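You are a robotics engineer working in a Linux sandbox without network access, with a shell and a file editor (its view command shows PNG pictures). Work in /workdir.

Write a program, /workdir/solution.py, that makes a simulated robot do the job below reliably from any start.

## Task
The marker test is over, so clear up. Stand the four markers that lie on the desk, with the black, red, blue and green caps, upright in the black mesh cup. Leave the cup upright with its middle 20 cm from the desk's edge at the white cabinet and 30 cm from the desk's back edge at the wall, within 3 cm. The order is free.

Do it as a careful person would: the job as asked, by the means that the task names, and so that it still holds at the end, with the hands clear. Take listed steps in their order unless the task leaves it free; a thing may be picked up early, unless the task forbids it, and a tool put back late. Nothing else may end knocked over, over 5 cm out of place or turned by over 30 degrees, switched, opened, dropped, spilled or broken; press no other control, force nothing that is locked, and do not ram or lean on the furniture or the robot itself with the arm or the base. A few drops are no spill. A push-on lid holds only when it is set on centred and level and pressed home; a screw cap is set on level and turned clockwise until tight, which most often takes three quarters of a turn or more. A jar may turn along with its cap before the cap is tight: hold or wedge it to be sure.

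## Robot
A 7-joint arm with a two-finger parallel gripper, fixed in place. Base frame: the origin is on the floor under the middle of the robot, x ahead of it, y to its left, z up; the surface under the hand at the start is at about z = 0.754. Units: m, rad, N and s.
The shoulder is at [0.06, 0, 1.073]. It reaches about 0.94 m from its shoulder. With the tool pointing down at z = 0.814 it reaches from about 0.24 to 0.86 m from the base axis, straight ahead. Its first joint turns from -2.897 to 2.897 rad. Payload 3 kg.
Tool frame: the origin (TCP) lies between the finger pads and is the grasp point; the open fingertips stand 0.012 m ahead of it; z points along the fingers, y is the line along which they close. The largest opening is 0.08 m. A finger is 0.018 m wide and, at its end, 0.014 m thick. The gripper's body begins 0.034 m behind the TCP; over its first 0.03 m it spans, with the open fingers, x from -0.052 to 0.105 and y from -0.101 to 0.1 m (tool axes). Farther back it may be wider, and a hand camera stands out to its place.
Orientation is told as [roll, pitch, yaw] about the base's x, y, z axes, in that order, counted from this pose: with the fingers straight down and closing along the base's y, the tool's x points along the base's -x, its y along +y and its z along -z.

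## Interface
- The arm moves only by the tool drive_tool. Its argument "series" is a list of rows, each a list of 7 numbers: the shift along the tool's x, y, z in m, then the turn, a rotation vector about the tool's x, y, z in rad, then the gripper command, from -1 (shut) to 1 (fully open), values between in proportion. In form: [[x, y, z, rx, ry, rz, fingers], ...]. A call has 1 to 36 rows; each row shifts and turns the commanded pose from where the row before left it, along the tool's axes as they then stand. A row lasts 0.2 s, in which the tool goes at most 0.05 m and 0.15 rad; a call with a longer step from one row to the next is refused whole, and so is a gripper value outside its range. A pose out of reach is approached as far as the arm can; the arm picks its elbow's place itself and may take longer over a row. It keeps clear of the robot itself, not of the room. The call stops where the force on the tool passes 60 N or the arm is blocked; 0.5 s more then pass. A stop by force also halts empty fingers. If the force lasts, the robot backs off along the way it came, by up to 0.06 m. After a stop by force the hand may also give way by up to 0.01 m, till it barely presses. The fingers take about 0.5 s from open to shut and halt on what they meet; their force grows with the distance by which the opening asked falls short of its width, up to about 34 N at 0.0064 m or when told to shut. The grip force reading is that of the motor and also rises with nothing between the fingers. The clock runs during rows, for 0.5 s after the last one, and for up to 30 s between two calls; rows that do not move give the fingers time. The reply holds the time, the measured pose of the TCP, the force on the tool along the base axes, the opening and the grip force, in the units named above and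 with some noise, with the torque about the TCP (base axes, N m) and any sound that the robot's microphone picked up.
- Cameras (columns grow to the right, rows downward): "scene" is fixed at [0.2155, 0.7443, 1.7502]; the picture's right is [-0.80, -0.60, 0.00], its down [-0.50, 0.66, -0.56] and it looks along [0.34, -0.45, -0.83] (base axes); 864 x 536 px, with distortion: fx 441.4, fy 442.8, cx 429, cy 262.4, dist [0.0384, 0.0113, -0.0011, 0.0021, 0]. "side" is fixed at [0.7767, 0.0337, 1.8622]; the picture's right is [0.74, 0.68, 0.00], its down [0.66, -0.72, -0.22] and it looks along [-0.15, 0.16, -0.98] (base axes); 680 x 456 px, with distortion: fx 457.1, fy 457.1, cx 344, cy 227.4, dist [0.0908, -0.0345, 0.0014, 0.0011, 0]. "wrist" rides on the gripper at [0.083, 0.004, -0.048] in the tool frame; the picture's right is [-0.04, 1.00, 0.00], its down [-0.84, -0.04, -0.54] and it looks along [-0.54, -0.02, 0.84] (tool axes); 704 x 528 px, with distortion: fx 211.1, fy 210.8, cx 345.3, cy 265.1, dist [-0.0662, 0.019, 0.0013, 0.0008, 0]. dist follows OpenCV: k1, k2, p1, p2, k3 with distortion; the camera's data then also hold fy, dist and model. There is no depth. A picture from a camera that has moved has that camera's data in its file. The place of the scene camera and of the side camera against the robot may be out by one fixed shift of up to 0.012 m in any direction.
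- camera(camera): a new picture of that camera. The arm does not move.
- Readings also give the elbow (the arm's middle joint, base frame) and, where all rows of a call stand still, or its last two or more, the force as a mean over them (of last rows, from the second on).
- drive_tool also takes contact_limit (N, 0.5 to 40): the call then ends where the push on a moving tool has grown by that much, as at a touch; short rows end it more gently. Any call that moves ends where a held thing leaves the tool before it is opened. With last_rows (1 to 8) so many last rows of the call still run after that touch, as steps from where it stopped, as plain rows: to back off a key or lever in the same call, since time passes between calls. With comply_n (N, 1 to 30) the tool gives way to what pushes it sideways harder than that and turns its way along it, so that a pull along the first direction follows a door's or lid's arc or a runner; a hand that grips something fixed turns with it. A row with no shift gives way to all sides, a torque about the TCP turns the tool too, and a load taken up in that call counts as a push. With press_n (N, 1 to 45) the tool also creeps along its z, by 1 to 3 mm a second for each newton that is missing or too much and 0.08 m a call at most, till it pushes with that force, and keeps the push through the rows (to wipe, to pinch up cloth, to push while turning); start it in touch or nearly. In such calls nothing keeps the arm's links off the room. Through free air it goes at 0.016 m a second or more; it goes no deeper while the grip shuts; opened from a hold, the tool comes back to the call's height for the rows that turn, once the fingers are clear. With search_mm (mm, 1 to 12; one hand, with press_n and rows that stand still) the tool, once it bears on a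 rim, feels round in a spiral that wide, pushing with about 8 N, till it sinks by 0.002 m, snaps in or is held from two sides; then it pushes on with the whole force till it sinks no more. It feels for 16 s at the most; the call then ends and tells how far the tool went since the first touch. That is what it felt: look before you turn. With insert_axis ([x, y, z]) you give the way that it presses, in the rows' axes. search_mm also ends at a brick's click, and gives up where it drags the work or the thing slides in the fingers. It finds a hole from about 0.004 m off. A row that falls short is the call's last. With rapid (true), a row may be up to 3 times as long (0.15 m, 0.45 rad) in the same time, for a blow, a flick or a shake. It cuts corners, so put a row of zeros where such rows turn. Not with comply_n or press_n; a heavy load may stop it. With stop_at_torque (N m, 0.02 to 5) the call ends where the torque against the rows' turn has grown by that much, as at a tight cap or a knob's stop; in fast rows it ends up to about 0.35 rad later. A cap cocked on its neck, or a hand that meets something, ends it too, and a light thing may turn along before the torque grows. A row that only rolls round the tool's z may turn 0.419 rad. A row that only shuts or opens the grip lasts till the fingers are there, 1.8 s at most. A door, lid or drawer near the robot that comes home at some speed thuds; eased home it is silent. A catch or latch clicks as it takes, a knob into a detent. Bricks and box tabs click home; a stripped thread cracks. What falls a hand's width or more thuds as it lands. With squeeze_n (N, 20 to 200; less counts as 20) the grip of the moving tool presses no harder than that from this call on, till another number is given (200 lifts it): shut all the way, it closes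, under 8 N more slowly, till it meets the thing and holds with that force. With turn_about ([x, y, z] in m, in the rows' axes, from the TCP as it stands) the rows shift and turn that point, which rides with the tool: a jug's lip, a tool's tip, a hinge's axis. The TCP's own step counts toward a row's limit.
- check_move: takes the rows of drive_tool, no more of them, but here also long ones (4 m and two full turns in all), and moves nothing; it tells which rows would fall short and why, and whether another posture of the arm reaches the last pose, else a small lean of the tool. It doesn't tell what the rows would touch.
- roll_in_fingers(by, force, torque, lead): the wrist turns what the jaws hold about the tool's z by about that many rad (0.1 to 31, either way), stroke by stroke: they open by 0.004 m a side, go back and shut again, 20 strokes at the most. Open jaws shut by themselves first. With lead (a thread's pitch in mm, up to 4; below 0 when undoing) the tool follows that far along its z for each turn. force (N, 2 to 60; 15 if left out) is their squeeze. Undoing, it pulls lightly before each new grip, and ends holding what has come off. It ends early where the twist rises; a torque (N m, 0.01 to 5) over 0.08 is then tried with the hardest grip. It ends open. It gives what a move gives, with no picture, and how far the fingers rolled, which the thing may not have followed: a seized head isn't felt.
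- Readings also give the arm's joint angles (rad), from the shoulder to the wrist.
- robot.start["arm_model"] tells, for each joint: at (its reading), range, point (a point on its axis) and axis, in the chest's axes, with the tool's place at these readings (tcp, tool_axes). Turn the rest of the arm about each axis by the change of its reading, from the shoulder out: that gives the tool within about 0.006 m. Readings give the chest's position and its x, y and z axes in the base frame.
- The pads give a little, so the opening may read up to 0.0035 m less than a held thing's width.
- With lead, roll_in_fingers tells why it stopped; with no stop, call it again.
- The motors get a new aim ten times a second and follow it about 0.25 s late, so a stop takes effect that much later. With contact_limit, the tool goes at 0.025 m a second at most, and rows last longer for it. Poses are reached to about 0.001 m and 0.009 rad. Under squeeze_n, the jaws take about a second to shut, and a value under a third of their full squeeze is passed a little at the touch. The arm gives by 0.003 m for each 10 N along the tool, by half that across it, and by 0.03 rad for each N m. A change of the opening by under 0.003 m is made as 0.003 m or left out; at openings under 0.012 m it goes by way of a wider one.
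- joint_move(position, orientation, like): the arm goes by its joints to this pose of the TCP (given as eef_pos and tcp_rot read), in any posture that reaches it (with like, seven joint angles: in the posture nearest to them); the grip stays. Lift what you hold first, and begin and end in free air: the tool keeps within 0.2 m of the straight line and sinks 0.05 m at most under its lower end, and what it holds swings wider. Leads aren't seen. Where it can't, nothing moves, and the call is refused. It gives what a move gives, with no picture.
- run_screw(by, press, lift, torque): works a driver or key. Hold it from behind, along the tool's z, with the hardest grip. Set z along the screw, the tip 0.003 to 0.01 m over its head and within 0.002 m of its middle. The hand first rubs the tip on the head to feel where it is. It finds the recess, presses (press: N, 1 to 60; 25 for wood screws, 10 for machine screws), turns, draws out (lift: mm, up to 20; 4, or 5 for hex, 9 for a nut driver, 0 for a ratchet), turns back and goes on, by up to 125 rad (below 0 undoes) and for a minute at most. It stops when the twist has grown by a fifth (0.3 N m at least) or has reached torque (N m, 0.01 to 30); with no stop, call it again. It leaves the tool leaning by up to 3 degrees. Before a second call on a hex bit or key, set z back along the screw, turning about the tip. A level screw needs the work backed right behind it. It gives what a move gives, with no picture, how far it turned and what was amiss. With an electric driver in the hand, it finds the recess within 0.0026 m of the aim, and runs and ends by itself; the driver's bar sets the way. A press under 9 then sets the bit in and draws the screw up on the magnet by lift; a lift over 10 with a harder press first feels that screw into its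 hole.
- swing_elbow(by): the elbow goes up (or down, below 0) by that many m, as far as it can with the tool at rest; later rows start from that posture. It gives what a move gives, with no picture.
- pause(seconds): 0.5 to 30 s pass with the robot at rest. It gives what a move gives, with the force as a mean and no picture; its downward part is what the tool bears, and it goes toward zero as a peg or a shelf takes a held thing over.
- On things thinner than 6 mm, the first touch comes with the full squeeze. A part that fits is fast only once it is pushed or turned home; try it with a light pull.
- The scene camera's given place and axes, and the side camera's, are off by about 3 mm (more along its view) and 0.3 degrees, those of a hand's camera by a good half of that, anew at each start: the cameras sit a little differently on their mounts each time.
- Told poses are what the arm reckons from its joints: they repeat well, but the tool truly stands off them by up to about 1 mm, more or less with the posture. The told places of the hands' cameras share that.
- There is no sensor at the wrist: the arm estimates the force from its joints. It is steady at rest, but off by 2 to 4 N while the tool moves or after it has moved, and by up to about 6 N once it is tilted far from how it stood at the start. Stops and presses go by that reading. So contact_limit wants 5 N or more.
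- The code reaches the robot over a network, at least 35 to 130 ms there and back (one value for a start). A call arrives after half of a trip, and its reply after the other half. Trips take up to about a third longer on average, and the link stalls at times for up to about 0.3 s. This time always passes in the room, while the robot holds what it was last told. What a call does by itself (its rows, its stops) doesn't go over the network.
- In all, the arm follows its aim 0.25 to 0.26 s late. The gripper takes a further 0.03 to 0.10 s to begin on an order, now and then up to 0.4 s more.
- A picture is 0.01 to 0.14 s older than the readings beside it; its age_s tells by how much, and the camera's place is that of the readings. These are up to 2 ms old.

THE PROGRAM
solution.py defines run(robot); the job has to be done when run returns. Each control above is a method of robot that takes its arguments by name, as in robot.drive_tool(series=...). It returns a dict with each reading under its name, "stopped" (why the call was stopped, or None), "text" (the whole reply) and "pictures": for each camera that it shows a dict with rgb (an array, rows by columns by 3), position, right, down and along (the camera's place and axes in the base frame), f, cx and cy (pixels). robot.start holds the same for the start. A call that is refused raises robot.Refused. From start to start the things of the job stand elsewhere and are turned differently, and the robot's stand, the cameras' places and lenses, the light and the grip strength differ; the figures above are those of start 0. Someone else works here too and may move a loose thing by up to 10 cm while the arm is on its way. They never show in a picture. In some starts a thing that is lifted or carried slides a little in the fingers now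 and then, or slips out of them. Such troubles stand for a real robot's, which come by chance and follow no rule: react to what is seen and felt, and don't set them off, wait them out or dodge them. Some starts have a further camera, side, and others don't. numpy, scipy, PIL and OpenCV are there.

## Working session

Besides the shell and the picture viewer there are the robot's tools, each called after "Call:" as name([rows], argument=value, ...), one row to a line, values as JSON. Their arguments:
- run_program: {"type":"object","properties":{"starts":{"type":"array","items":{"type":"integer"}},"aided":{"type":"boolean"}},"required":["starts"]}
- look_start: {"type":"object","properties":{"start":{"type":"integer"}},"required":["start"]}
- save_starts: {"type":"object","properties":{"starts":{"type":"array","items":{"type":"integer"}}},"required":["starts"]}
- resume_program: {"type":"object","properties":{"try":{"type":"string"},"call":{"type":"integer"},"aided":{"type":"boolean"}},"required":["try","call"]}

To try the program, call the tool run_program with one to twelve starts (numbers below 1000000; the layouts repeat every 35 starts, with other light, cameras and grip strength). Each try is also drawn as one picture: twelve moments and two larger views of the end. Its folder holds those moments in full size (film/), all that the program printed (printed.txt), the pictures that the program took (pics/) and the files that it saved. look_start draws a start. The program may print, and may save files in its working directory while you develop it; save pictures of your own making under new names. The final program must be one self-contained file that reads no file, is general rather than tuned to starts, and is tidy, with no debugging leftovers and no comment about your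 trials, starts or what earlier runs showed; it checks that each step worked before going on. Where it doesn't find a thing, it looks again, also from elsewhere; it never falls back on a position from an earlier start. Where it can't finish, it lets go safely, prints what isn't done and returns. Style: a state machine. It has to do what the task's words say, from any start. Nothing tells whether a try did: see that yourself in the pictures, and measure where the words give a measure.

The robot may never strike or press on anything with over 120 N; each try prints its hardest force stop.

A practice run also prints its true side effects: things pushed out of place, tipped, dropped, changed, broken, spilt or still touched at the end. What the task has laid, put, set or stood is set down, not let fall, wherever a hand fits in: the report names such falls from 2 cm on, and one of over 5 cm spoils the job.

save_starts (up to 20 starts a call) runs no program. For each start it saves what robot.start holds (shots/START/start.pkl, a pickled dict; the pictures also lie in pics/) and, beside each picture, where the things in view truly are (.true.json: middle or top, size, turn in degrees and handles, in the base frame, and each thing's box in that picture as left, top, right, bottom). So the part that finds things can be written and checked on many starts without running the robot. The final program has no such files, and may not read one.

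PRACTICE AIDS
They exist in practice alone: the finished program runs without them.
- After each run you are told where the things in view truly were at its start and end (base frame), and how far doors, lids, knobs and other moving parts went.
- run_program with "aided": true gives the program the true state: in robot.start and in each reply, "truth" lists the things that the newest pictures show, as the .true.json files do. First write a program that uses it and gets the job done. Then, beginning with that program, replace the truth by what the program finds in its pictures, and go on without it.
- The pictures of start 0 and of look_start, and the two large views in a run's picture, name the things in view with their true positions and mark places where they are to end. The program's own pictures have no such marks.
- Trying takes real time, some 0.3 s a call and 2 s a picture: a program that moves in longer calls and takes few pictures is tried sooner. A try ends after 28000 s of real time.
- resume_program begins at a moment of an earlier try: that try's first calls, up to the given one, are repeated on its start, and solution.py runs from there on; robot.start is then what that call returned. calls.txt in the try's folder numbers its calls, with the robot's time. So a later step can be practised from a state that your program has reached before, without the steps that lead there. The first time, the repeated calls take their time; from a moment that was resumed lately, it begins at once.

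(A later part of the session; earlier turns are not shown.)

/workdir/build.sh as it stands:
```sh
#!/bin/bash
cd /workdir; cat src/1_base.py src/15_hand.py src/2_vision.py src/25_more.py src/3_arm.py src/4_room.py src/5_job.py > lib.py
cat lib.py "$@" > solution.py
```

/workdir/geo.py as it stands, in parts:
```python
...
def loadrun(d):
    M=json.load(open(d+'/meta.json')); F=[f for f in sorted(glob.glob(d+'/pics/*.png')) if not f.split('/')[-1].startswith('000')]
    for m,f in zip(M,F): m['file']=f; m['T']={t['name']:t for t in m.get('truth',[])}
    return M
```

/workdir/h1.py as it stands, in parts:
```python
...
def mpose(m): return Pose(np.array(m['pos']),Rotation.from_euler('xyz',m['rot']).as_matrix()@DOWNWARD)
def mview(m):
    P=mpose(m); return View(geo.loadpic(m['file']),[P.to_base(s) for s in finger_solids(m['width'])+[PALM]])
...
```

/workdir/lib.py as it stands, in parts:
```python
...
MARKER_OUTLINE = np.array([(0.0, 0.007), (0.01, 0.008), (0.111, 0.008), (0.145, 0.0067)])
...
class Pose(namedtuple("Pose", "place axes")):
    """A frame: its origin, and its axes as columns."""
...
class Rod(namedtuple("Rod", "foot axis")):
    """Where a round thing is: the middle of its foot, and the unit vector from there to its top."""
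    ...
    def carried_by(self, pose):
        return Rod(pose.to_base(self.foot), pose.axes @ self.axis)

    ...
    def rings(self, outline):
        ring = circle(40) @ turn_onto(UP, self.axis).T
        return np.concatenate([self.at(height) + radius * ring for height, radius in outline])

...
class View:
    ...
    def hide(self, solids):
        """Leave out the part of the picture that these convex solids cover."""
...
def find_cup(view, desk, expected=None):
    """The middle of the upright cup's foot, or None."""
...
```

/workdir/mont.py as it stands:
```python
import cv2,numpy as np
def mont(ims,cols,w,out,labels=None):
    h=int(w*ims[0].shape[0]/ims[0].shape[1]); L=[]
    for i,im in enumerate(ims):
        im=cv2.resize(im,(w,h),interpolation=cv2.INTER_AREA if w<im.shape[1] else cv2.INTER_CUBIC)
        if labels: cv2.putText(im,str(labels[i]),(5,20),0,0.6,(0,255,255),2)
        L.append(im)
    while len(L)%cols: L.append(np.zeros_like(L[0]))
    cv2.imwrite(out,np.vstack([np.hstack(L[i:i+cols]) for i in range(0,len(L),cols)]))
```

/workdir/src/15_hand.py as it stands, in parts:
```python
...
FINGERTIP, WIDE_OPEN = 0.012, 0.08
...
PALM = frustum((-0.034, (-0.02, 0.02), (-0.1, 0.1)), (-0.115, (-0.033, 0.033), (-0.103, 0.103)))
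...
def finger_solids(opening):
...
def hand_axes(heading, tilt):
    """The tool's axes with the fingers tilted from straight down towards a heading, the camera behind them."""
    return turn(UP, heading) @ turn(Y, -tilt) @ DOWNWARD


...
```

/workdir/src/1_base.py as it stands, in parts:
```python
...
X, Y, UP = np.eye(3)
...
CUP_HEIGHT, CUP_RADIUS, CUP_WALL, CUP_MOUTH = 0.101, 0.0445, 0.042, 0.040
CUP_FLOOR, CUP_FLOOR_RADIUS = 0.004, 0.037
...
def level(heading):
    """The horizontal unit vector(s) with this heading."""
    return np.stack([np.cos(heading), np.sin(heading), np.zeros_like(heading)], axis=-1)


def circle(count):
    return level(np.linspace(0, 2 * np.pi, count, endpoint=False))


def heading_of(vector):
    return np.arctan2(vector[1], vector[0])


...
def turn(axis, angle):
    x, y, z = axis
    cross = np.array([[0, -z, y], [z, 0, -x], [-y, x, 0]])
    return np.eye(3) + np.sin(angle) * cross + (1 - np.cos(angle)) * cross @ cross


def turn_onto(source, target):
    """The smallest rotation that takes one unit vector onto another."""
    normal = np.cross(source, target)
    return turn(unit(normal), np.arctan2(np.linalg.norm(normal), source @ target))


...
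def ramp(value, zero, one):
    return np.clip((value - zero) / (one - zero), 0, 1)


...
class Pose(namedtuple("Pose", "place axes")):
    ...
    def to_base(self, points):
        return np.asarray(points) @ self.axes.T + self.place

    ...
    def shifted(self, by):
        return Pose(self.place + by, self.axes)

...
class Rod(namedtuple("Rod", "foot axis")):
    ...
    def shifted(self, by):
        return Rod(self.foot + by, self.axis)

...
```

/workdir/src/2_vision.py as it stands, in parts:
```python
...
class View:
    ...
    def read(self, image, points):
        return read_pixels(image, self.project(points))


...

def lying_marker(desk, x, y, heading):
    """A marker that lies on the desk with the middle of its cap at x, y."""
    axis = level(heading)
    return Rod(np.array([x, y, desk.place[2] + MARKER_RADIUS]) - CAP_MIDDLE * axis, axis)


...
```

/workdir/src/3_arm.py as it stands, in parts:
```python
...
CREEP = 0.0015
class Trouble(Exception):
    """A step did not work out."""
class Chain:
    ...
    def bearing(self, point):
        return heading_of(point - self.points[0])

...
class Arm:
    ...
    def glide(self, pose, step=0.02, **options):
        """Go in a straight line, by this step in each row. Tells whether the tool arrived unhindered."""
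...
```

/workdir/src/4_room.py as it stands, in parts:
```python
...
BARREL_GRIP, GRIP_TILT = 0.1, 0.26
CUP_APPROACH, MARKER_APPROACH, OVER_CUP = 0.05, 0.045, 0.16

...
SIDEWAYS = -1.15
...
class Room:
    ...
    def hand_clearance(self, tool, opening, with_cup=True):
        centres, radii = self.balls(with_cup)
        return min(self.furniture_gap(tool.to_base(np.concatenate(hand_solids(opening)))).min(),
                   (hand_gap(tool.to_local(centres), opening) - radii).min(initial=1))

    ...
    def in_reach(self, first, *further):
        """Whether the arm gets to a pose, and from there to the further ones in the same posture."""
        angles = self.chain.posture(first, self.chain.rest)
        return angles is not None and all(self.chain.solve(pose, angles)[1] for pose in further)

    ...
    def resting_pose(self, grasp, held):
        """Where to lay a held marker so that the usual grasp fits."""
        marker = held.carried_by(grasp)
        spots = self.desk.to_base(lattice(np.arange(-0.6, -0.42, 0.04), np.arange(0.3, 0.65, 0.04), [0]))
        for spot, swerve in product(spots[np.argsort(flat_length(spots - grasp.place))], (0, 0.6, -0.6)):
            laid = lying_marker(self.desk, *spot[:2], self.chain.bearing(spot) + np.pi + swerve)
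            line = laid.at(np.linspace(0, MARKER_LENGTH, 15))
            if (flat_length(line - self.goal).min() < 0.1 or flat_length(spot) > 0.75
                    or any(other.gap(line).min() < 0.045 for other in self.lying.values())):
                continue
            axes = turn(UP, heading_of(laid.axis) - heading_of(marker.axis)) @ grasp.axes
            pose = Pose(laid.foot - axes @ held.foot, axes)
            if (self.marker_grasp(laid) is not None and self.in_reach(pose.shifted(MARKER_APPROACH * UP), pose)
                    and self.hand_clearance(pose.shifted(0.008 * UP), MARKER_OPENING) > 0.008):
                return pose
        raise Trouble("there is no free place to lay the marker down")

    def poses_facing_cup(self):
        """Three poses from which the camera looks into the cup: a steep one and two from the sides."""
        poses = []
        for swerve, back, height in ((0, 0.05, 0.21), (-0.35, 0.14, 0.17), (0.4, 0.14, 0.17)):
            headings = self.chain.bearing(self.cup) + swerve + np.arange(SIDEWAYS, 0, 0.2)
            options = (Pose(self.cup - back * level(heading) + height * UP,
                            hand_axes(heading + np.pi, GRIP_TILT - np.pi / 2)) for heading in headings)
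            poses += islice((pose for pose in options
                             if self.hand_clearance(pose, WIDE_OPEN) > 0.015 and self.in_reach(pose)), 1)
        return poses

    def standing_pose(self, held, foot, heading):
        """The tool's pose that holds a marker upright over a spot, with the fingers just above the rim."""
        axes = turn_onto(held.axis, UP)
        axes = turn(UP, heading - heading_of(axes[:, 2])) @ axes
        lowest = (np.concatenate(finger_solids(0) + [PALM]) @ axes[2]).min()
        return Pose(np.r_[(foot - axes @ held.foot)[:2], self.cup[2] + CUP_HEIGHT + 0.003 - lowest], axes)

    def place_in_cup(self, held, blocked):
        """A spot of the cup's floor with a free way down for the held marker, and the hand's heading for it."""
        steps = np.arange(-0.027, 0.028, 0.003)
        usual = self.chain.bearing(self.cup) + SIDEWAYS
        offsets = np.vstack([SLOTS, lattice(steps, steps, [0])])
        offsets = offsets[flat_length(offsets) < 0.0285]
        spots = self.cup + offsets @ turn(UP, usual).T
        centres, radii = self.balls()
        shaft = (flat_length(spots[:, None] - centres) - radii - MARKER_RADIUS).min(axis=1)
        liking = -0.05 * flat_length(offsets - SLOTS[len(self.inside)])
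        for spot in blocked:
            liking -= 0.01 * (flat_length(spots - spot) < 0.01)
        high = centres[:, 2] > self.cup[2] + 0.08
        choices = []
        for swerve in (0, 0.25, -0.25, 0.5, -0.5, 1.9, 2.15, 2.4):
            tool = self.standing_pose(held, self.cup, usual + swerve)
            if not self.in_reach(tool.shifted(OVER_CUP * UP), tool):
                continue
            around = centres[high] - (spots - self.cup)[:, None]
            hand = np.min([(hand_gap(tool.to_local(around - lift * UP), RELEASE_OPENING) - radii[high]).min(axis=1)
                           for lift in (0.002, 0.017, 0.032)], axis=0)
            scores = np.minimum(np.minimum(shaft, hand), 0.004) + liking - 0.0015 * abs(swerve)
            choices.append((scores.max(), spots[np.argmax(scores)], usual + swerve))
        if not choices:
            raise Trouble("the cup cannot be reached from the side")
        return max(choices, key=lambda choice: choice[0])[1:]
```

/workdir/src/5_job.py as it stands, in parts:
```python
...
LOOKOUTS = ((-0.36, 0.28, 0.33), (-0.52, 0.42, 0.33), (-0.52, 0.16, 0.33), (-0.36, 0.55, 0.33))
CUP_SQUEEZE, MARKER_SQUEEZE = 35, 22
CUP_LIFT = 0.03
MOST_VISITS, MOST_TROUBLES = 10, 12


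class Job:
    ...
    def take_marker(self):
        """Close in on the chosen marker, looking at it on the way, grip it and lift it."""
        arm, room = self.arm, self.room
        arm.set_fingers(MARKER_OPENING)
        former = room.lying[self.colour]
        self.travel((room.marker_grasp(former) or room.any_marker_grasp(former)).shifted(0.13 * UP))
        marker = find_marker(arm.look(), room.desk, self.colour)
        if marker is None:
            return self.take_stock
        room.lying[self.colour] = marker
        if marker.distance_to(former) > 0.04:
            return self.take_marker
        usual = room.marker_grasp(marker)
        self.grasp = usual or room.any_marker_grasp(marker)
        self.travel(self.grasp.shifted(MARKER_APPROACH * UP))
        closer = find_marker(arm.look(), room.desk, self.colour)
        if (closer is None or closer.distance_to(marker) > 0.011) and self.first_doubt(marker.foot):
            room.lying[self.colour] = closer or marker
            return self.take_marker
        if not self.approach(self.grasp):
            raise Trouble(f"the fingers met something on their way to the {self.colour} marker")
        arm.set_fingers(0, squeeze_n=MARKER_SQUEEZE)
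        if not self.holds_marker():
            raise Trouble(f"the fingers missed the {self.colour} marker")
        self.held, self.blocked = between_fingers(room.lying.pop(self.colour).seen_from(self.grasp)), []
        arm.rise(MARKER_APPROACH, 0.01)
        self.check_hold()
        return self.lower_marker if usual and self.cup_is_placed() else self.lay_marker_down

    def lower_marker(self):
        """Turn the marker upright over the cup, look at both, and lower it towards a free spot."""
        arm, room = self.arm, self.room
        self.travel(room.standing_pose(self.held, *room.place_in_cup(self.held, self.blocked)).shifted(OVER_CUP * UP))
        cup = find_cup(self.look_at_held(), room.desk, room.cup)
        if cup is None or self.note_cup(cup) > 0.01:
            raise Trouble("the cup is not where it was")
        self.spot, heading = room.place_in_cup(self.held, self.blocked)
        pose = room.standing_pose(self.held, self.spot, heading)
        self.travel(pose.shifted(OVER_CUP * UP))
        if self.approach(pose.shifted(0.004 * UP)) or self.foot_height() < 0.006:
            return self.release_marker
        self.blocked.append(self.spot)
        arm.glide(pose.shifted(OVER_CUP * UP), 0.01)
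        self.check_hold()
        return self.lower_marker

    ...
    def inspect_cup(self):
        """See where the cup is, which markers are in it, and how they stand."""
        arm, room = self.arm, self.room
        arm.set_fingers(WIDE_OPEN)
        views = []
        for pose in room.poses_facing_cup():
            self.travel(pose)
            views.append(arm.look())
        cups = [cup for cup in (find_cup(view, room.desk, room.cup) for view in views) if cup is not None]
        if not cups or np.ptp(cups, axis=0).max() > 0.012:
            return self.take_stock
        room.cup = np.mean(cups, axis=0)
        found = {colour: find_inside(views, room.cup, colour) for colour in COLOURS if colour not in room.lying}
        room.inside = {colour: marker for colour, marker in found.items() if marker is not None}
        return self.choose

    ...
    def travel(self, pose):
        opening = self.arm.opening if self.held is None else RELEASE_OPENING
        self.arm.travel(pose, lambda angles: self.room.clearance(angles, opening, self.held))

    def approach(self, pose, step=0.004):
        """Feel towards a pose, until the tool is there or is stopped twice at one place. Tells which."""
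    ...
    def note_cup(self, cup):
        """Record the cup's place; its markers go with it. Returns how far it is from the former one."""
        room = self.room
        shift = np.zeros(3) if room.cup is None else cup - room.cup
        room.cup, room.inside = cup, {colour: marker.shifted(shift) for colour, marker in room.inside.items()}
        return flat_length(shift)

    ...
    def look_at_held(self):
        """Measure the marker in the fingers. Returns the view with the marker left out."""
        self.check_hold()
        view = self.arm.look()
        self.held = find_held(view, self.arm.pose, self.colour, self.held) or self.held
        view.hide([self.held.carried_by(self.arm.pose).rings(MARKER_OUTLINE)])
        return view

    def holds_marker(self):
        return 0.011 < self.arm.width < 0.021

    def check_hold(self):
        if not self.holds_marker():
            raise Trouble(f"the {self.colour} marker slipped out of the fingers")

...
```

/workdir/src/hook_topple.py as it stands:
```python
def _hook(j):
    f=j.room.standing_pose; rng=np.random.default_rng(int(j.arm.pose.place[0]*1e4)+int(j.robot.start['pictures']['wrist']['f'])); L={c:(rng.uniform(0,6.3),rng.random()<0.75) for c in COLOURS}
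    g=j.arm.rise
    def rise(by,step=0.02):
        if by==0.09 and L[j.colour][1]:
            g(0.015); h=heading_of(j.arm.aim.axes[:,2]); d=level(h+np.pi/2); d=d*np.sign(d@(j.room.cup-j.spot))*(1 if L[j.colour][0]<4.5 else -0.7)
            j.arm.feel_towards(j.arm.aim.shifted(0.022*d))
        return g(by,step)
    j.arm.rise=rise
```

Call:
run_program(starts=[18,32,12,14], aided=true)

```text
start 18: the program ran to its end; ended at 97 s after 51 calls; force stops 0; side effects: none; picture: runs/009_start18/film.png
truly, at the start (base frame, m): mesh pen cup middle [0.638, 0.056, 0.791], turned 92.0 degrees; wooden desk top [0.779, 0.32, 0.74], turned -94.0 degrees; black-capped marker middle [0.564, 0.383, 0.748], turned -94.0 degrees; red-capped marker middle [0.669, 0.457, 0.748], turned -94.0 degrees; blue-capped marker middle [0.512, 0.186, 0.748], turned -94.0 degrees; green-capped marker middle [0.588, 0.281, 0.748], turned -94.0 degrees; marker cap middle [0.529, 0.285, 0.749], turned -94.0 degrees; marker cap middle [0.453, 0.189, 0.749], turned -94.0 degrees; marker cap middle [0.505, 0.387, 0.749], turned -94.0 degrees
truly, at the end (base frame, m): mesh pen cup middle [0.754, 0.1, 0.791], turned 92.0 degrees; wooden desk top [0.779, 0.32, 0.74], turned -94.0 degrees; black-capped marker middle [0.564, 0.383, 0.748], turned -94.0 degrees; red-capped marker middle [0.669, 0.457, 0.748], turned -94.0 degrees; blue-capped marker middle [0.779, 0.1, 0.813], turned 36.0 degrees; green-capped marker middle [0.588, 0.281, 0.748], turned -94.0 degrees; marker cap middle [0.779, 0.1, 0.872], turned 36.0 degrees; folded paper middle [0.884, 0.161, 0.741], its own corners [[0.823, 0.201, 0.74], [0.819, 0.13, 0.742], [0.943, 0.12, 0.742], [0.947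, 0.196, 0.74]], 39% lying open; marker cap middle [0.529, 0.285, 0.749], turned -94.0 degrees; marker cap middle [0.505, 0.387, 0.749], turned -94.0 degrees; marker cap middle [0.609, 0.46, 0.749], turned -94.0 degrees
lower_marker: the cup is not where it was
lay_marker_down: there is no free place to lay the marker down
lay_marker_down: there is no free place to lay the marker down
lay_marker_down: there is no free place to lay the marker down
lay_marker_down: there is no free place to lay the marker down
lay_marker_down: there is no free place to lay the marker down
lay_marker_down: there is no free place to lay the marker down
lay_marker_down: there is no free place to lay the marker down
lay_marker_down: there is no free place to lay the marker down
lay_marker_down: there is no free place to lay the marker down
lay_marker_down: there is no free place to lay the marker down
Not done: the black marker is not in the cup; the red marker is not in the cup; the blue marker is not in the cup; the green marker is not in the cup.

start 32: the program ran to its end; ended at 102 s after 56 calls; force stops 0; side effects: none; picture: runs/009_start32/film.png
truly, at the start (base frame, m): mesh pen cup middle [0.583, 0.576, 0.798], turned -110.0 degrees; wooden desk top [0.338, 0.736, 0.748], turned -45.0 degrees; black-capped marker middle [0.148, 0.617, 0.755], turned -45.0 degrees; red-capped marker middle [0.162, 0.744, 0.755], turned -45.0 degrees; blue-capped marker middle [0.261, 0.447, 0.755], turned -45.0 degrees; green-capped marker middle [0.24, 0.567, 0.755], turned -45.0 degrees
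truly, at the end (base frame, m): mesh pen cup middle [0.485, 0.574, 0.798], turned -109.0 degrees; wooden desk top [0.338, 0.736, 0.748], turned -45.0 degrees; black-capped marker middle [0.148, 0.617, 0.755], turned -45.0 degrees; red-capped marker middle [0.162, 0.744, 0.755], turned -45.0 degrees; blue-capped marker middle [0.5, 0.595, 0.82], turned 86.0 degrees; green-capped marker middle [0.24, 0.567, 0.755], turned -45.0 degrees; marker cap middle [0.499, 0.595, 0.88], turned 86.0 degrees; folded paper middle [0.526, 0.709, 0.748], its own corners [[0.456, 0.69, 0.748], [0.507, 0.64, 0.749], [0.597, 0.726, 0.749], [0.542, 0.78, 0.748]], 39% lying open; marker cap middle [0.198, 0.525, 0.756], turned -45.0 degrees; marker cap middle [0.106, 0.575, 0.756], turned -45.0 degrees; marker cap middle [0.121, 0.702, 0.756], turned -45.0 degrees
lower_marker: the cup is not where it was
lay_marker_down: there is no free place to lay the marker down
lay_marker_down: there is no free place to lay the marker down
lay_marker_down: there is no free place to lay the marker down
lay_marker_down: there is no free place to lay the marker down
lay_marker_down: there is no free place to lay the marker down
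lay_marker_down: there is no free place to lay the marker down
lay_marker_down: there is no free place to lay the marker down
lay_marker_down: there is no free place to lay the marker down
lay_marker_down: there is no free place to lay the marker down
lay_marker_down: there is no free place to lay the marker down
Not done: the black marker is not in the cup; the red marker is not in the cup; the blue marker is not in the cup; the green marker is not in the cup.

start 12: the program ran to its end; ended at 95 s after 54 calls; force stops 0; side effects: none; picture: runs/009_start12/film.png
truly, at the start (base frame, m): mesh pen cup middle [0.623, -0.024, 0.794], turned -110.0 degrees; wooden desk top [0.721, 0.31, 0.744], turned -87.0 degrees; black-capped marker middle [0.5, 0.35, 0.752], turned -87.0 degrees; red-capped marker middle [0.597, 0.435, 0.752], turned -87.0 degrees; blue-capped marker middle [0.469, 0.149, 0.752], turned -87.0 degrees; green-capped marker middle [0.535, 0.252, 0.752], turned -87.0 degrees; marker cap middle [0.476, 0.249, 0.752], turned -87.0 degrees; marker cap middle [0.441, 0.348, 0.752], turned -87.0 degrees; marker cap middle [0.41, 0.146, 0.752], turned -87.0 degrees; marker cap middle [0.538, 0.432, 0.752], turned -87.0 degrees
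truly, at the end (base frame, m): mesh pen cup middle [0.718, 0.09, 0.794], turned -115.0 degrees; wooden desk top [0.721, 0.31, 0.744], turned -87.0 degrees; black-capped marker middle [0.5, 0.35, 0.752], turned -87.0 degrees; red-capped marker middle [0.597, 0.435, 0.752], turned -87.0 degrees; blue-capped marker middle [0.74, 0.092, 0.816], turned 42.0 degrees; green-capped marker middle [0.535, 0.252, 0.752], turned -87.0 degrees; marker cap middle [0.74, 0.093, 0.876], turned 42.0 degrees; folded paper middle [0.842, 0.164, 0.744], its own corners [[0.777, 0.197, 0.744], [0.781, 0.126, 0.745], [0.905, 0.129, 0.745], [0.901, 0.205, 0.744]], 39% lying open; marker cap middle [0.476, 0.249, 0.752], turned -87.0 degrees; marker cap middle [0.441, 0.348, 0.752], turned -87.0 degrees; marker cap middle [0.538, 0.432, 0.752], turned -87.0 degrees
lower_marker: the cup is not where it was
lay_marker_down: there is no free place to lay the marker down
lay_marker_down: there is no free place to lay the marker down
lay_marker_down: there is no free place to lay the marker down
lay_marker_down: there is no free place to lay the marker down
lay_marker_down: there is no free place to lay the marker down
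lay_marker_down: there is no free place to lay the marker down
lay_marker_down: there is no free place to lay the marker down
lay_marker_down: there is no free place to lay the marker down
lay_marker_down: there is no free place to lay the marker down
lay_marker_down: there is no free place to lay the marker down
Not done: the black marker is not in the cup; the red marker is not in the cup; the blue marker is not in the cup; the green marker is not in the cup.

start 14: the program ran to its end; ended at 395 s after 251 calls; force stops 0; side effects: none; picture: runs/009_start14/film.png
truly, at the start (base frame, m): mesh pen cup middle [0.59, -0.081, 0.801], turned 135.0 degrees; wooden desk top [0.724, 0.261, 0.75], turned -93.0 degrees; black-capped marker middle [0.508, 0.321, 0.758], turned -93.0 degrees; red-capped marker middle [0.612, 0.396, 0.758], turned -93.0 degrees; blue-capped marker middle [0.458, 0.124, 0.758], turned -93.0 degrees; green-capped marker middle [0.533, 0.22, 0.758], turned -93.0 degrees
truly, at the end (base frame, m): mesh pen cup middle [0.694, 0.045, 0.801], turned 132.0 degrees; wooden desk top [0.724, 0.261, 0.75], turned -93.0 degrees; black-capped marker middle [0.508, 0.321, 0.758], turned -93.0 degrees; red-capped marker middle [0.612, 0.396, 0.758], turned -93.0 degrees; blue-capped marker middle [0.539, 0.139, 0.758], turned -105.0 degrees; green-capped marker middle [0.533, 0.22, 0.758], turned -93.0 degrees; marker cap middle [0.482, 0.155, 0.758], turned -105.0 degrees; marker cap middle [0.474, 0.223, 0.759], turned -93.0 degrees; folded paper middle [0.831, 0.104, 0.751], its own corners [[0.77, 0.143, 0.75], [0.767, 0.072, 0.752], [0.89, 0.063, 0.752], [0.893, 0.139, 0.75]], 39% lying open; marker cap middle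 [0.449, 0.324, 0.759], turned -93.0 degrees; marker cap middle [0.553, 0.399, 0.759], turned -93.0 degrees
lower_marker: the cup is not where it was
lower_marker: the cup is not where it was
lower_marker: the cup is not where it was
lower_marker: the cup is not where it was
lower_marker: the cup is not where it was
lower_marker: the cup is not where it was
lower_marker: the cup is not where it was
lower_marker: the cup is not where it was
lower_marker: the cup is not where it was
lower_marker: the cup is not where it was
Not done: the black marker is not in the cup; the red marker is not in the cup; the blue marker is not in the cup; the green marker is not in the cup.
```

```bash
cd /workdir && cat > h7.py <<'E'
from h1 import *
import lib
from mont import *
_e=lib.edges_near; L=[]
def ff(*a):
    r=_e(*a); L.append((len(r[0]),int(r[1]))); return r
lib.edges_near=ff
ims=[]
for d in sorted(glob.glob('runs/009*')):
    m=[m for m in geo.loadrun(d) if m['held']][0]
    v=mview(m); v.hide([Rod(*map(np.array,m['held'])).carried_by(mpose(m)).rings(MARKER_OUTLINE)]); L.clear()
    print(find_cup(v,Pose(*map(np.array,m['desk'])),np.array(m['cup'])),L[3::4])
    im=cv2.cvtColor((np.exp(.6*v.light)*170).clip(0,255).astype(np.uint8),cv2.COLOR_GRAY2BGR); im[v.visible<.5,2]=200; ims.append(im)
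mont(ims,4,400,'v/a.png')
E
python3 h7.py
```

```text
None [(19, 19), (18, 18), (18, 18)]
None [(20, 20), (19, 19), (0, 1)]
None [(23, 23), (23, 23), (0, 6)]
None [(6, 6), (6, 6), (0, 4)]
```

View /workdir/v/a.png

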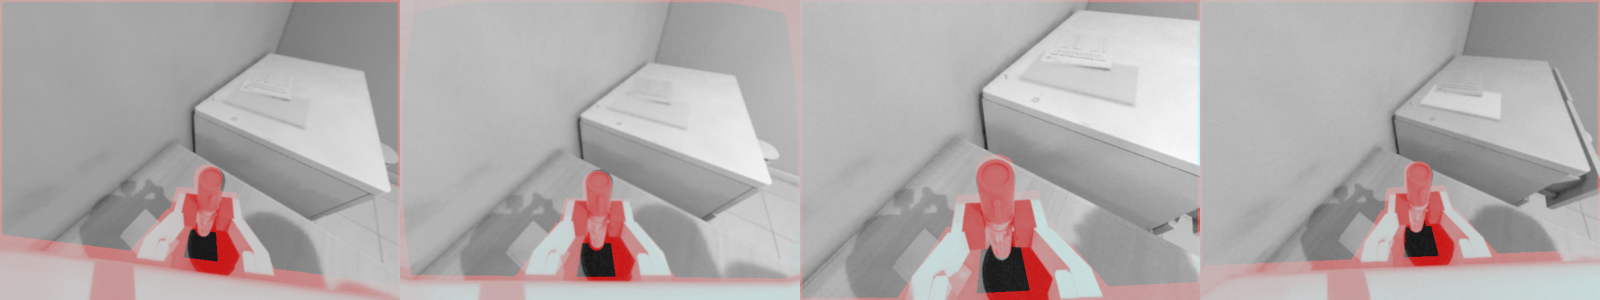

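```bash
cd /workdir && cat > ed.py <<'E'
def swap(s,a,b,new,ind="    "):
    i=s.index(ind+"def "+a+"("); j=s.index(ind+"def "+b+"(")
    return s[:i]+new+"\n"+s[j:]
def rep(s,a,b):
    assert a in s,a
    return s.replace(a,b)
E
python3 - <<'E'
from ed import *
s=open('src/4_room.py').read()
s=swap(s,"poses_facing_cup","standing_pose",'''    def facing_cup(self, swerve, back, height):
        """A pose of the sideways hand from which its camera looks at the cup."""
        for heading in self.chain.bearing(self.cup) + swerve + np.arange(SIDEWAYS, -SIDEWAYS, 0.2):
            pose = Pose(self.cup - back * level(heading) + height * UP,
                        hand_axes(heading + np.pi, GRIP_TILT - np.pi / 2))
            if self.hand_clearance(pose, WIDE_OPEN) > 0.015 and self.in_reach(pose):
                return pose
        raise Trouble("the hand cannot face the cup")
''')
s=rep(s,"pose = Pose(laid.foot - axes @ held.foot, axes)","pose = Pose(np.r_[(laid.foot - axes @ held.foot)[:2], grasp.place[2]], axes)")
open('src/4_room.py','w').write(s)
s=open('src/5_job.py').read()
s=rep(s,'''        for pose in room.poses_facing_cup():
            self.travel(pose)''','''        for viewpoint in CUP_VIEWPOINTS:
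            self.travel(room.facing_cup(*viewpoint))''')
s=rep(s,"CUP_SQUEEZE, M","# Places of the tool for looking into the cup: turn about the cup, distance from it and height.\nCUP_VIEWPOINTS = ((0, 0.05, 0.21), (-0.35, 0.14, 0.17), (0.4, 0.14, 0.17))\nCUP_SQUEEZE, M")
s=rep(s,"return self.lower_marker if usual","return self.bring_marker if usual")
s=swap(s,"lower_marker","release_marker",'''    def bring_marker(self):
        """Turn the marker upright beside the cup, and see that the cup is still there."""
        room = self.room
        self.travel(room.facing_cup(0, 0.18, 0.18))
        cup = find_cup(self.look_at_held(), room.desk, room.cup)
        if cup is None or self.note_cup(cup) > 0.012:
            raise Trouble("the cup is not where it was")
        return self.lower_marker

    def lower_marker(self):
        """Hold the marker over a free spot in the cup, correct for how it hangs, and lower it."""
        arm, room = self.arm, self.room
        self.spot, heading = room.place_in_cup(self.held, self.blocked)
        self.travel(room.standing_pose(self.held, self.spot, heading, OVER_CUP))
        if not shows_cup_floor(self.look_at_held(), room.cup):
            return self.bring_marker
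        above = room.standing_pose(self.held, self.spot, heading, OVER_CUP)
        arm.glide(above)
        self.approach(room.standing_pose(self.held, self.spot, heading, 0.018))
        self.check_hold()
        if self.foot_height() < LONGEST_SLIDE + 0.005 and shows_cup_floor(self.look_at_held(), room.cup):
            return self.release_marker
        self.blocked.append(self.spot)
        arm.glide(above, 0.01)
        return self.bring_marker
''')
s=rep(s,'''        self.look_at_held()
        self.approach(room.standing_pose(self.held, self.spot, heading_of(arm.aim.axes[:, 2])), CREEP)''','''        self.approach(room.standing_pose(self.held, self.spot, heading_of(arm.aim.axes[:, 2]), 0), CREEP)''')
s=rep(s,'''    def holds_marker(''','''    def foot_height(self):
        return self.held.carried_by(self.arm.pose).foot[2] - self.room.cup[2] - CUP_FLOOR

    def holds_marker(''')
s=rep(s,"CUP_LIFT = 0.03\n","CUP_LIFT = 0.03\nLONGEST_SLIDE = 0.018  # how far a marker may slide down between the fingers as they open\n")
open('src/5_job.py','w').write(s)
s=open('src/4_room.py').read()
s=swap(s,"standing_pose","place_in_cup",'''    def standing_pose(self, held, spot, heading, height):
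        """The pose that holds a marker upright this high over a spot in the cup, or as low as the rim allows."""
        axes = turn_onto(held.axis, UP)
        axes = turn(UP, heading - heading_of(axes[:, 2])) @ axes
        pose = Pose(spot + height * UP - axes @ held.foot, axes)
        lowest = pose.to_base(np.concatenate(finger_solids(0) + [PALM]))[:, 2].min()
        return pose.shifted(max(0, self.cup[2] + CUP_HEIGHT + 0.003 - lowest) * UP)
''')
s=rep(s,"self.standing_pose(held, self.cup, usual + swerve)","self.standing_pose(held, self.cup, usual + swerve, 0)")
s=rep(s,"0.05, 0.045, 0.16","0.05, 0.045, 0.175")
open('src/4_room.py','w').write(s)
s=open('src/2_vision.py').read()
s=rep(s,"def lying_marker(",'''def shows_cup_floor(view, cup):
    """Whether what a view from above shows of the place of the cup's floor is dark enough to be that floor."""
    floor = cup + np.vstack([radius * circle(24) for radius in np.arange(0.005, 0.036, 0.005)])
    return view.read(ramp(view.light, -1.0, -1.5) * view.visible, floor).sum() >= 0.3 * view.read(view.visible, floor).sum()


def lying_marker(''')
open('src/2_vision.py','w').write(s)
E
./build.sh src/dev.py src/hook_topple.py; python3 - <<'E'
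from h1 import *
E=[[],[],[]]
for d in sorted(glob.glob('runs/008*')):
    for k,m in enumerate([m for m in geo.loadrun(d) if m['held']]):
        v=mview(m); R=Rod(*map(np.array,m['held'])).carried_by(mpose(m)); v.hide([R.rings(MARKER_OUTLINE)])
        cup=np.array(m['cup']); k=0 if 'bring' in m['tag'] else 1 if R.foot[2]>cup[2]+.1 else 2
        if k==0: cup[:2]=R.foot[:2]
        floor = cup + np.vstack([radius * circle(24) for radius in np.arange(0.005, 0.036, 0.005)])
        n=v.read(v.visible, floor).sum(); E[k].append([100*v.read(ramp(v.light, -1.0, -1.5) * v.visible, floor).sum()/n,n,10*np.median(v.read(v.light,floor)[v.read(v.visible,floor)>.5])])
for e in E: print(*np.percentile(e,[0,10,50,90,100],axis=0).T)
E
```

```text
[0. 0. 0. 0. 0.] [80.9 82.6 84.7 88.6 90.9] [-5.6 -5.5 -5.1 -3.1 -3. ]
[ 90.7  93.4  99.3 100.  100. ] [ 62.2  76.3 113.  140.8 152.4] [-33.9 -32.2 -29.8 -27.6 -27.1]
[100. 100. 100. 100. 100.] [13.4 14.2 36.3 77.1 85.9] [-33.  -32.5 -31.4 -28.7 -25.1]
```

Call:
run_program(starts=[18,32,12,14], aided=true)

```text
start 18: the program ran to its end; ended at 315 s after 205 calls; force stops 0; side effects: none; picture: runs/010_start18/film.png
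truly, at the start (base frame, m): mesh pen cup middle [0.638, 0.056, 0.791], turned 92.0 degrees; wooden desk top [0.779, 0.32, 0.74], turned -94.0 degrees; black-capped marker middle [0.564, 0.383, 0.748], turned -94.0 degrees; red-capped marker middle [0.669, 0.457, 0.748], turned -94.0 degrees; blue-capped marker middle [0.512, 0.186, 0.748], turned -94.0 degrees; green-capped marker middle [0.588, 0.281, 0.748], turned -94.0 degrees; marker cap middle [0.529, 0.285, 0.749], turned -94.0 degrees; marker cap middle [0.453, 0.189, 0.749], turned -94.0 degrees; marker cap middle [0.505, 0.387, 0.749], turned -94.0 degrees
truly, at the end (base frame, m): mesh pen cup middle [0.739, 0.101, 0.791], turned 78.0 degrees; wooden desk top [0.779, 0.32, 0.74], turned -94.0 degrees; black-capped marker middle [0.715, 0.117, 0.813], turned 15.0 degrees; red-capped marker middle [0.748, 0.08, 0.813], turned 125.0 degrees; blue-capped marker middle [0.732, 0.101, 0.805], turned 55.0 degrees; green-capped marker middle [0.746, 0.119, 0.813], turned 17.0 degrees; marker cap middle [0.702, 0.113, 0.87], turned 15.0 degrees; marker cap middle [0.745, 0.12, 0.872], turned 17.0 degrees; marker cap middle [0.747, 0.08, 0.872], turned 125.0 degrees; marker cap middle [0.698, 0.098, 0.854], turned 55.0 degrees; folded paper middle [0.884, 0.161, 0.741], its own corners [[0.823, 0.201, 0.74], [0.819, 0.13, 0.742], [0.943, 0.12, 0.742], [0.947, 0.196, 0.74]], 39% lying open
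Done: the four markers stand in the cup, and the cup is in its place.

start 32: the program ran to its end; ended at 522 s after 333 calls; force stops 0; side effects: none; picture: runs/010_start32/film.png
truly, at the start (base frame, m): mesh pen cup middle [0.583, 0.576, 0.798], turned -110.0 degrees; wooden desk top [0.338, 0.736, 0.748], turned -45.0 degrees; black-capped marker middle [0.148, 0.617, 0.755], turned -45.0 degrees; red-capped marker middle [0.162, 0.744, 0.755], turned -45.0 degrees; blue-capped marker middle [0.261, 0.447, 0.755], turned -45.0 degrees; green-capped marker middle [0.24, 0.567, 0.755], turned -45.0 degrees
truly, at the end (base frame, m): mesh pen cup middle [0.484, 0.57, 0.798], turned -111.0 degrees; wooden desk top [0.338, 0.736, 0.748], turned -45.0 degrees; black-capped marker middle [0.46, 0.579, 0.818], turned 99.0 degrees; red-capped marker middle [0.472, 0.568, 0.818], turned 60.0 degrees; blue-capped marker middle [0.492, 0.557, 0.814], turned 98.0 degrees; green-capped marker middle [0.49, 0.576, 0.813], turned 100.0 degrees; marker cap middle [0.444, 0.561, 0.872], turned 99.0 degrees; marker cap middle [0.475, 0.589, 0.874], turned 60.0 degrees; marker cap middle [0.477, 0.529, 0.864], turned 98.0 degrees; marker cap middle [0.522, 0.582, 0.862], turned 100.0 degrees; folded paper middle [0.526, 0.709, 0.748], its own corners [[0.456, 0.69, 0.748], [0.507, 0.64, 0.749], [0.597, 0.726, 0.749], [0.542, 0.78, 0.748]], 39% lying open
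Not done: the red marker is not in the cup.

start 12: the program ran to its end; ended at 259 s after 166 calls; force stops 0; side effects: none; picture: runs/010_start12/film.png
truly, at the start (base frame, m): mesh pen cup middle [0.623, -0.024, 0.794], turned -110.0 degrees; wooden desk top [0.721, 0.31, 0.744], turned -87.0 degrees; black-capped marker middle [0.5, 0.35, 0.752], turned -87.0 degrees; red-capped marker middle [0.597, 0.435, 0.752], turned -87.0 degrees; blue-capped marker middle [0.469, 0.149, 0.752], turned -87.0 degrees; green-capped marker middle [0.535, 0.252, 0.752], turned -87.0 degrees; marker cap middle [0.476, 0.249, 0.752], turned -87.0 degrees; marker cap middle [0.441, 0.348, 0.752], turned -87.0 degrees; marker cap middle [0.41, 0.146, 0.752], turned -87.0 degrees; marker cap middle [0.538, 0.432, 0.752], turned -87.0 degrees
truly, at the end (base frame, m): mesh pen cup middle [0.713, 0.092, 0.794], turned -106.0 degrees; wooden desk top [0.721, 0.31, 0.744], turned -87.0 degrees; black-capped marker middle [0.694, 0.113, 0.815], turned 59.0 degrees; red-capped marker middle [0.724, 0.105, 0.816], turned 31.0 degrees; blue-capped marker middle [0.706, 0.091, 0.809], turned 119.0 degrees; green-capped marker middle [0.69, 0.074, 0.816], turned 157.0 degrees; marker cap middle [0.676, 0.108, 0.871], turned 59.0 degrees; marker cap middle [0.676, 0.082, 0.873], turned 157.0 degrees; marker cap middle [0.724, 0.106, 0.876], turned 31.0 degrees; marker cap middle [0.672, 0.095, 0.857], turned 119.0 degrees; folded paper middle [0.842, 0.164, 0.744], its own corners [[0.777, 0.197, 0.744], [0.781, 0.126, 0.745], [0.905, 0.129, 0.745], [0.901, 0.205, 0.744]], 39% lying open
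Done: the four markers stand in the cup, and the cup is in its place.

start 14: the program ran to its end; ended at 246 s after 162 calls; force stops 0; side effects: none; picture: runs/010_start14/film.png
truly, at the start (base frame, m): mesh pen cup middle [0.59, -0.081, 0.801], turned 135.0 degrees; wooden desk top [0.724, 0.261, 0.75], turned -93.0 degrees; black-capped marker middle [0.508, 0.321, 0.758], turned -93.0 degrees; red-capped marker middle [0.612, 0.396, 0.758], turned -93.0 degrees; blue-capped marker middle [0.458, 0.124, 0.758], turned -93.0 degrees; green-capped marker middle [0.533, 0.22, 0.758], turned -93.0 degrees
truly, at the end (base frame, m): mesh pen cup middle [0.691, 0.038, 0.801], turned 138.0 degrees; wooden desk top [0.724, 0.261, 0.75], turned -93.0 degrees; black-capped marker middle [0.702, 0.045, 0.816], turned 24.0 degrees; red-capped marker middle [0.696, 0.067, 0.823], turned 27.0 degrees; blue-capped marker middle [0.682, 0.034, 0.815], turned -2.0 degrees; green-capped marker middle [0.708, 0.028, 0.818], turned 50.0 degrees; marker cap middle [0.696, 0.068, 0.882], turned 27.0 degrees; marker cap middle [0.65, 0.044, 0.864], turned -2.0 degrees; marker cap middle [0.732, 0.033, 0.866], turned 24.0 degrees; marker cap middle [0.704, -0.001, 0.869], turned 50.0 degrees; folded paper middle [0.831, 0.104, 0.751], its own corners [[0.77, 0.143, 0.75], [0.767, 0.072, 0.752], [0.89, 0.063, 0.752], [0.893, 0.139, 0.75]], 39% lying open
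Done: the four markers stand in the cup, and the cup is in its place.
```

```bash
cd /workdir && ls && cat build.sh && wc -l src/* && cat src/1_base.py src/15_hand.py
```

```text
build.sh
ed.py
geo.py
h1.py
h2.py
h3.py
h4.py
h5.py
h6.py
h7.py
kin.py
lib.py
mont.py
old_aided.py
pics
runs
shots
solution.py
src
start0
t1.py
t2.py
t3.py
tr.py
v
#!/bin/bash
cd /workdir; cat src/1_base.py src/15_hand.py src/2_vision.py src/25_more.py src/3_arm.py src/4_room.py src/5_job.py > lib.py
cat lib.py "$@" > solution.py
   50 src/15_hand.py
  125 src/1_base.py
   66 src/25_more.py
  260 src/2_vision.py
  150 src/3_arm.py
  162 src/4_room.py
  380 src/5_job.py
   51 src/dev.py
    9 src/hook_topple.py
 1253 total
"""Clear up after the marker test: set the mesh cup in its place and stand four markers in it.

The cup is carried by its wall. Each marker is taken by its cap, turned upright, measured in the
fingers and set down on a free spot of the cup's floor. Job, at the end, is the state machine.
Lengths are in m and angles in rad; places are in the base frame unless something else is said.
"""
from collections import Counter, namedtuple
from functools import lru_cache
from itertools import islice, product

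import cv2
import numpy as np
from scipy.ndimage import gaussian_filter1d, map_coordinates
from scipy.optimize import least_squares
from scipy.spatial import ConvexHull
from scipy.spatial.transform import Rotation

X, Y, UP = np.eye(3)

# The task. The desk's frame has its origin at the corner between the wall and the cabinet,
# x towards the wall and y away from the cabinet.
COLOURS = ("black", "red", "blue", "green")
CUP_GOAL = np.array([-0.30, 0.20, 0.0])
ROUGH_DESK_HEIGHT, DESK_DEPTH = 0.754, 0.76

# Outlines of the round things, as (height over the foot, radius).
CUP_OUTLINE = np.array([(0.001, 0.041), (0.0985, 0.0445), (0.101, 0.0435)])
MARKER_OUTLINE = np.array([(0.0, 0.007), (0.01, 0.008), (0.111, 0.008), (0.145, 0.0067)])
CAP_OUTLINE = np.array([(0.111, 0.0073), (0.145, 0.0067)])
CUP_HEIGHT, CUP_RADIUS, CUP_WALL, CUP_MOUTH = 0.101, 0.0445, 0.042, 0.040
CUP_FLOOR, CUP_FLOOR_RADIUS = 0.004, 0.037
MARKER_LENGTH, MARKER_RADIUS, CAP_MIDDLE = 0.145, 0.008, 0.128


def unit(vector):
    return vector / (np.linalg.norm(vector, axis=-1, keepdims=True) + 1e-12)


def level(heading):
    """The horizontal unit vector(s) with this heading."""
    return np.stack([np.cos(heading), np.sin(heading), np.zeros_like(heading)], axis=-1)


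def circle(count):
    return level(np.linspace(0, 2 * np.pi, count, endpoint=False))


def heading_of(vector):
    return np.arctan2(vector[1], vector[0])


def flat_length(vector):
    return np.hypot(vector[..., 0], vector[..., 1])


def turn(axis, angle):
    x, y, z = axis
    cross = np.array([[0, -z, y], [z, 0, -x], [-y, x, 0]])
    return np.eye(3) + np.sin(angle) * cross + (1 - np.cos(angle)) * cross @ cross


def turn_onto(source, target):
    """The smallest rotation that takes one unit vector onto another."""
    normal = np.cross(source, target)
    return turn(unit(normal), np.arctan2(np.linalg.norm(normal), source @ target))


def rotation_vector(matrix):
    return Rotation.from_matrix(matrix).as_rotvec()


def ramp(value, zero, one):
    return np.clip((value - zero) / (one - zero), 0, 1)


def lattice(*ranges):
    return np.stack(np.meshgrid(*ranges, indexing="ij"), axis=-1).reshape(-1, len(ranges))


class Pose(namedtuple("Pose", "place axes")):
    """A frame: its origin, and its axes as columns."""

    def to_base(self, points):
        return np.asarray(points) @ self.axes.T + self.place

    def to_local(self, points):
        return (np.asarray(points) - self.place) @ self.axes

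    def shifted(self, by):
        return Pose(self.place + by, self.axes)

    def backed(self, by):
        return self.shifted(-by * self.axes[:, 2])


class Rod(namedtuple("Rod", "foot axis")):
    """Where a round thing is: the middle of its foot, and the unit vector from there to its top."""

    def at(self, heights):
        return self.foot + np.multiply.outer(heights, self.axis)

    def carried_by(self, pose):
        return Rod(pose.to_base(self.foot), pose.axes @ self.axis)

    def seen_from(self, pose):
        return Rod(pose.to_local(self.foot), self.axis @ pose.axes)

    def shifted(self, by):
        return Rod(self.foot + by, self.axis)

    def distance_to(self, other):
        ends = np.array([0, MARKER_LENGTH])
        return np.linalg.norm(self.at(ends) - other.at(ends), axis=1).max()

    def rings(self, outline):
        ring = circle(40) @ turn_onto(UP, self.axis).T
        return np.concatenate([self.at(height) + radius * ring for height, radius in outline])

    def gap(self, points):
        """The distance of points from the surface of a marker that is here."""
        offset = points - self.foot
        along = offset @ self.axis
        side = np.linalg.norm(offset - along[..., None] * self.axis, axis=-1) - MARKER_RADIUS
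        end = np.maximum(-along, along - MARKER_LENGTH)
        return np.where((side > 0) & (end > 0), np.hypot(side, end), np.maximum(side, end))


# ---------------------------------------------------------------------------------------------
# The shape of the hand, in the tool's frame
# ---------------------------------------------------------------------------------------------

def frustum(*faces):
    """The corners of a solid with these rectangular cross-sections: (z, x range, y range)."""
    return np.array([(x, y, z) for z, xs, ys in faces for x, y in product(xs, ys)])


FINGERTIP, WIDE_OPEN = 0.012, 0.08
DOWNWARD = np.diag([-1.0, 1.0, -1.0])
PALM = frustum((-0.034, (-0.02, 0.02), (-0.1, 0.1)), (-0.115, (-0.033, 0.033), (-0.103, 0.103)))
CONNECTOR = frustum((-0.046, (-0.052, -0.02), (-0.017, 0.017)), (-0.088, (-0.052, -0.02), (-0.017, 0.017)))
CAMERA = frustum((-0.036, (0.075, 0.11), (-0.025, 0.025)), (-0.09, (0.03, 0.125), (-0.025, 0.025)))


def finger_solids(opening):
    inner, xs = opening / 2, (-0.0092, 0.0092)
    tip = (inner, inner + 0.014)
    solids = [frustum((FINGERTIP, xs, tip), (-0.006, xs, tip)),
              frustum((-0.006, xs, (inner + 0.004, inner + 0.016)),
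                      (-0.034, (-0.011, 0.011), (inner + 0.006, inner + 0.029)))]
    return solids + [solid * [1, -1, 1] for solid in solids]


def hand_solids(opening):
    return finger_solids(opening) + [PALM, CONNECTOR, CAMERA]


@lru_cache
def hand_faces(opening):
    return [np.unique(ConvexHull(solid).equations.round(6), axis=0) for solid in hand_solids(opening)]


def hand_gap(points, opening):
    """How far points lie outside the hand, at the least."""
    return np.min([(points @ faces[:, :3].T + faces[:, 3]).max(axis=-1) for faces in hand_faces(opening)], axis=0)


def hand_axes(heading, tilt):
    """The tool's axes with the fingers tilted from straight down towards a heading, the camera behind them."""
    return turn(UP, heading) @ turn(Y, -tilt) @ DOWNWARD


def between_fingers(marker):
    """Where a marker ends up once the closing fingers have centred it and turned it along their pads."""
    grip, axis = -marker.foot @ marker.axis, unit(marker.axis * [1, 0, 1])
    return Rod(marker.at(grip) * [1, 0, 1] - grip * axis, axis)
```

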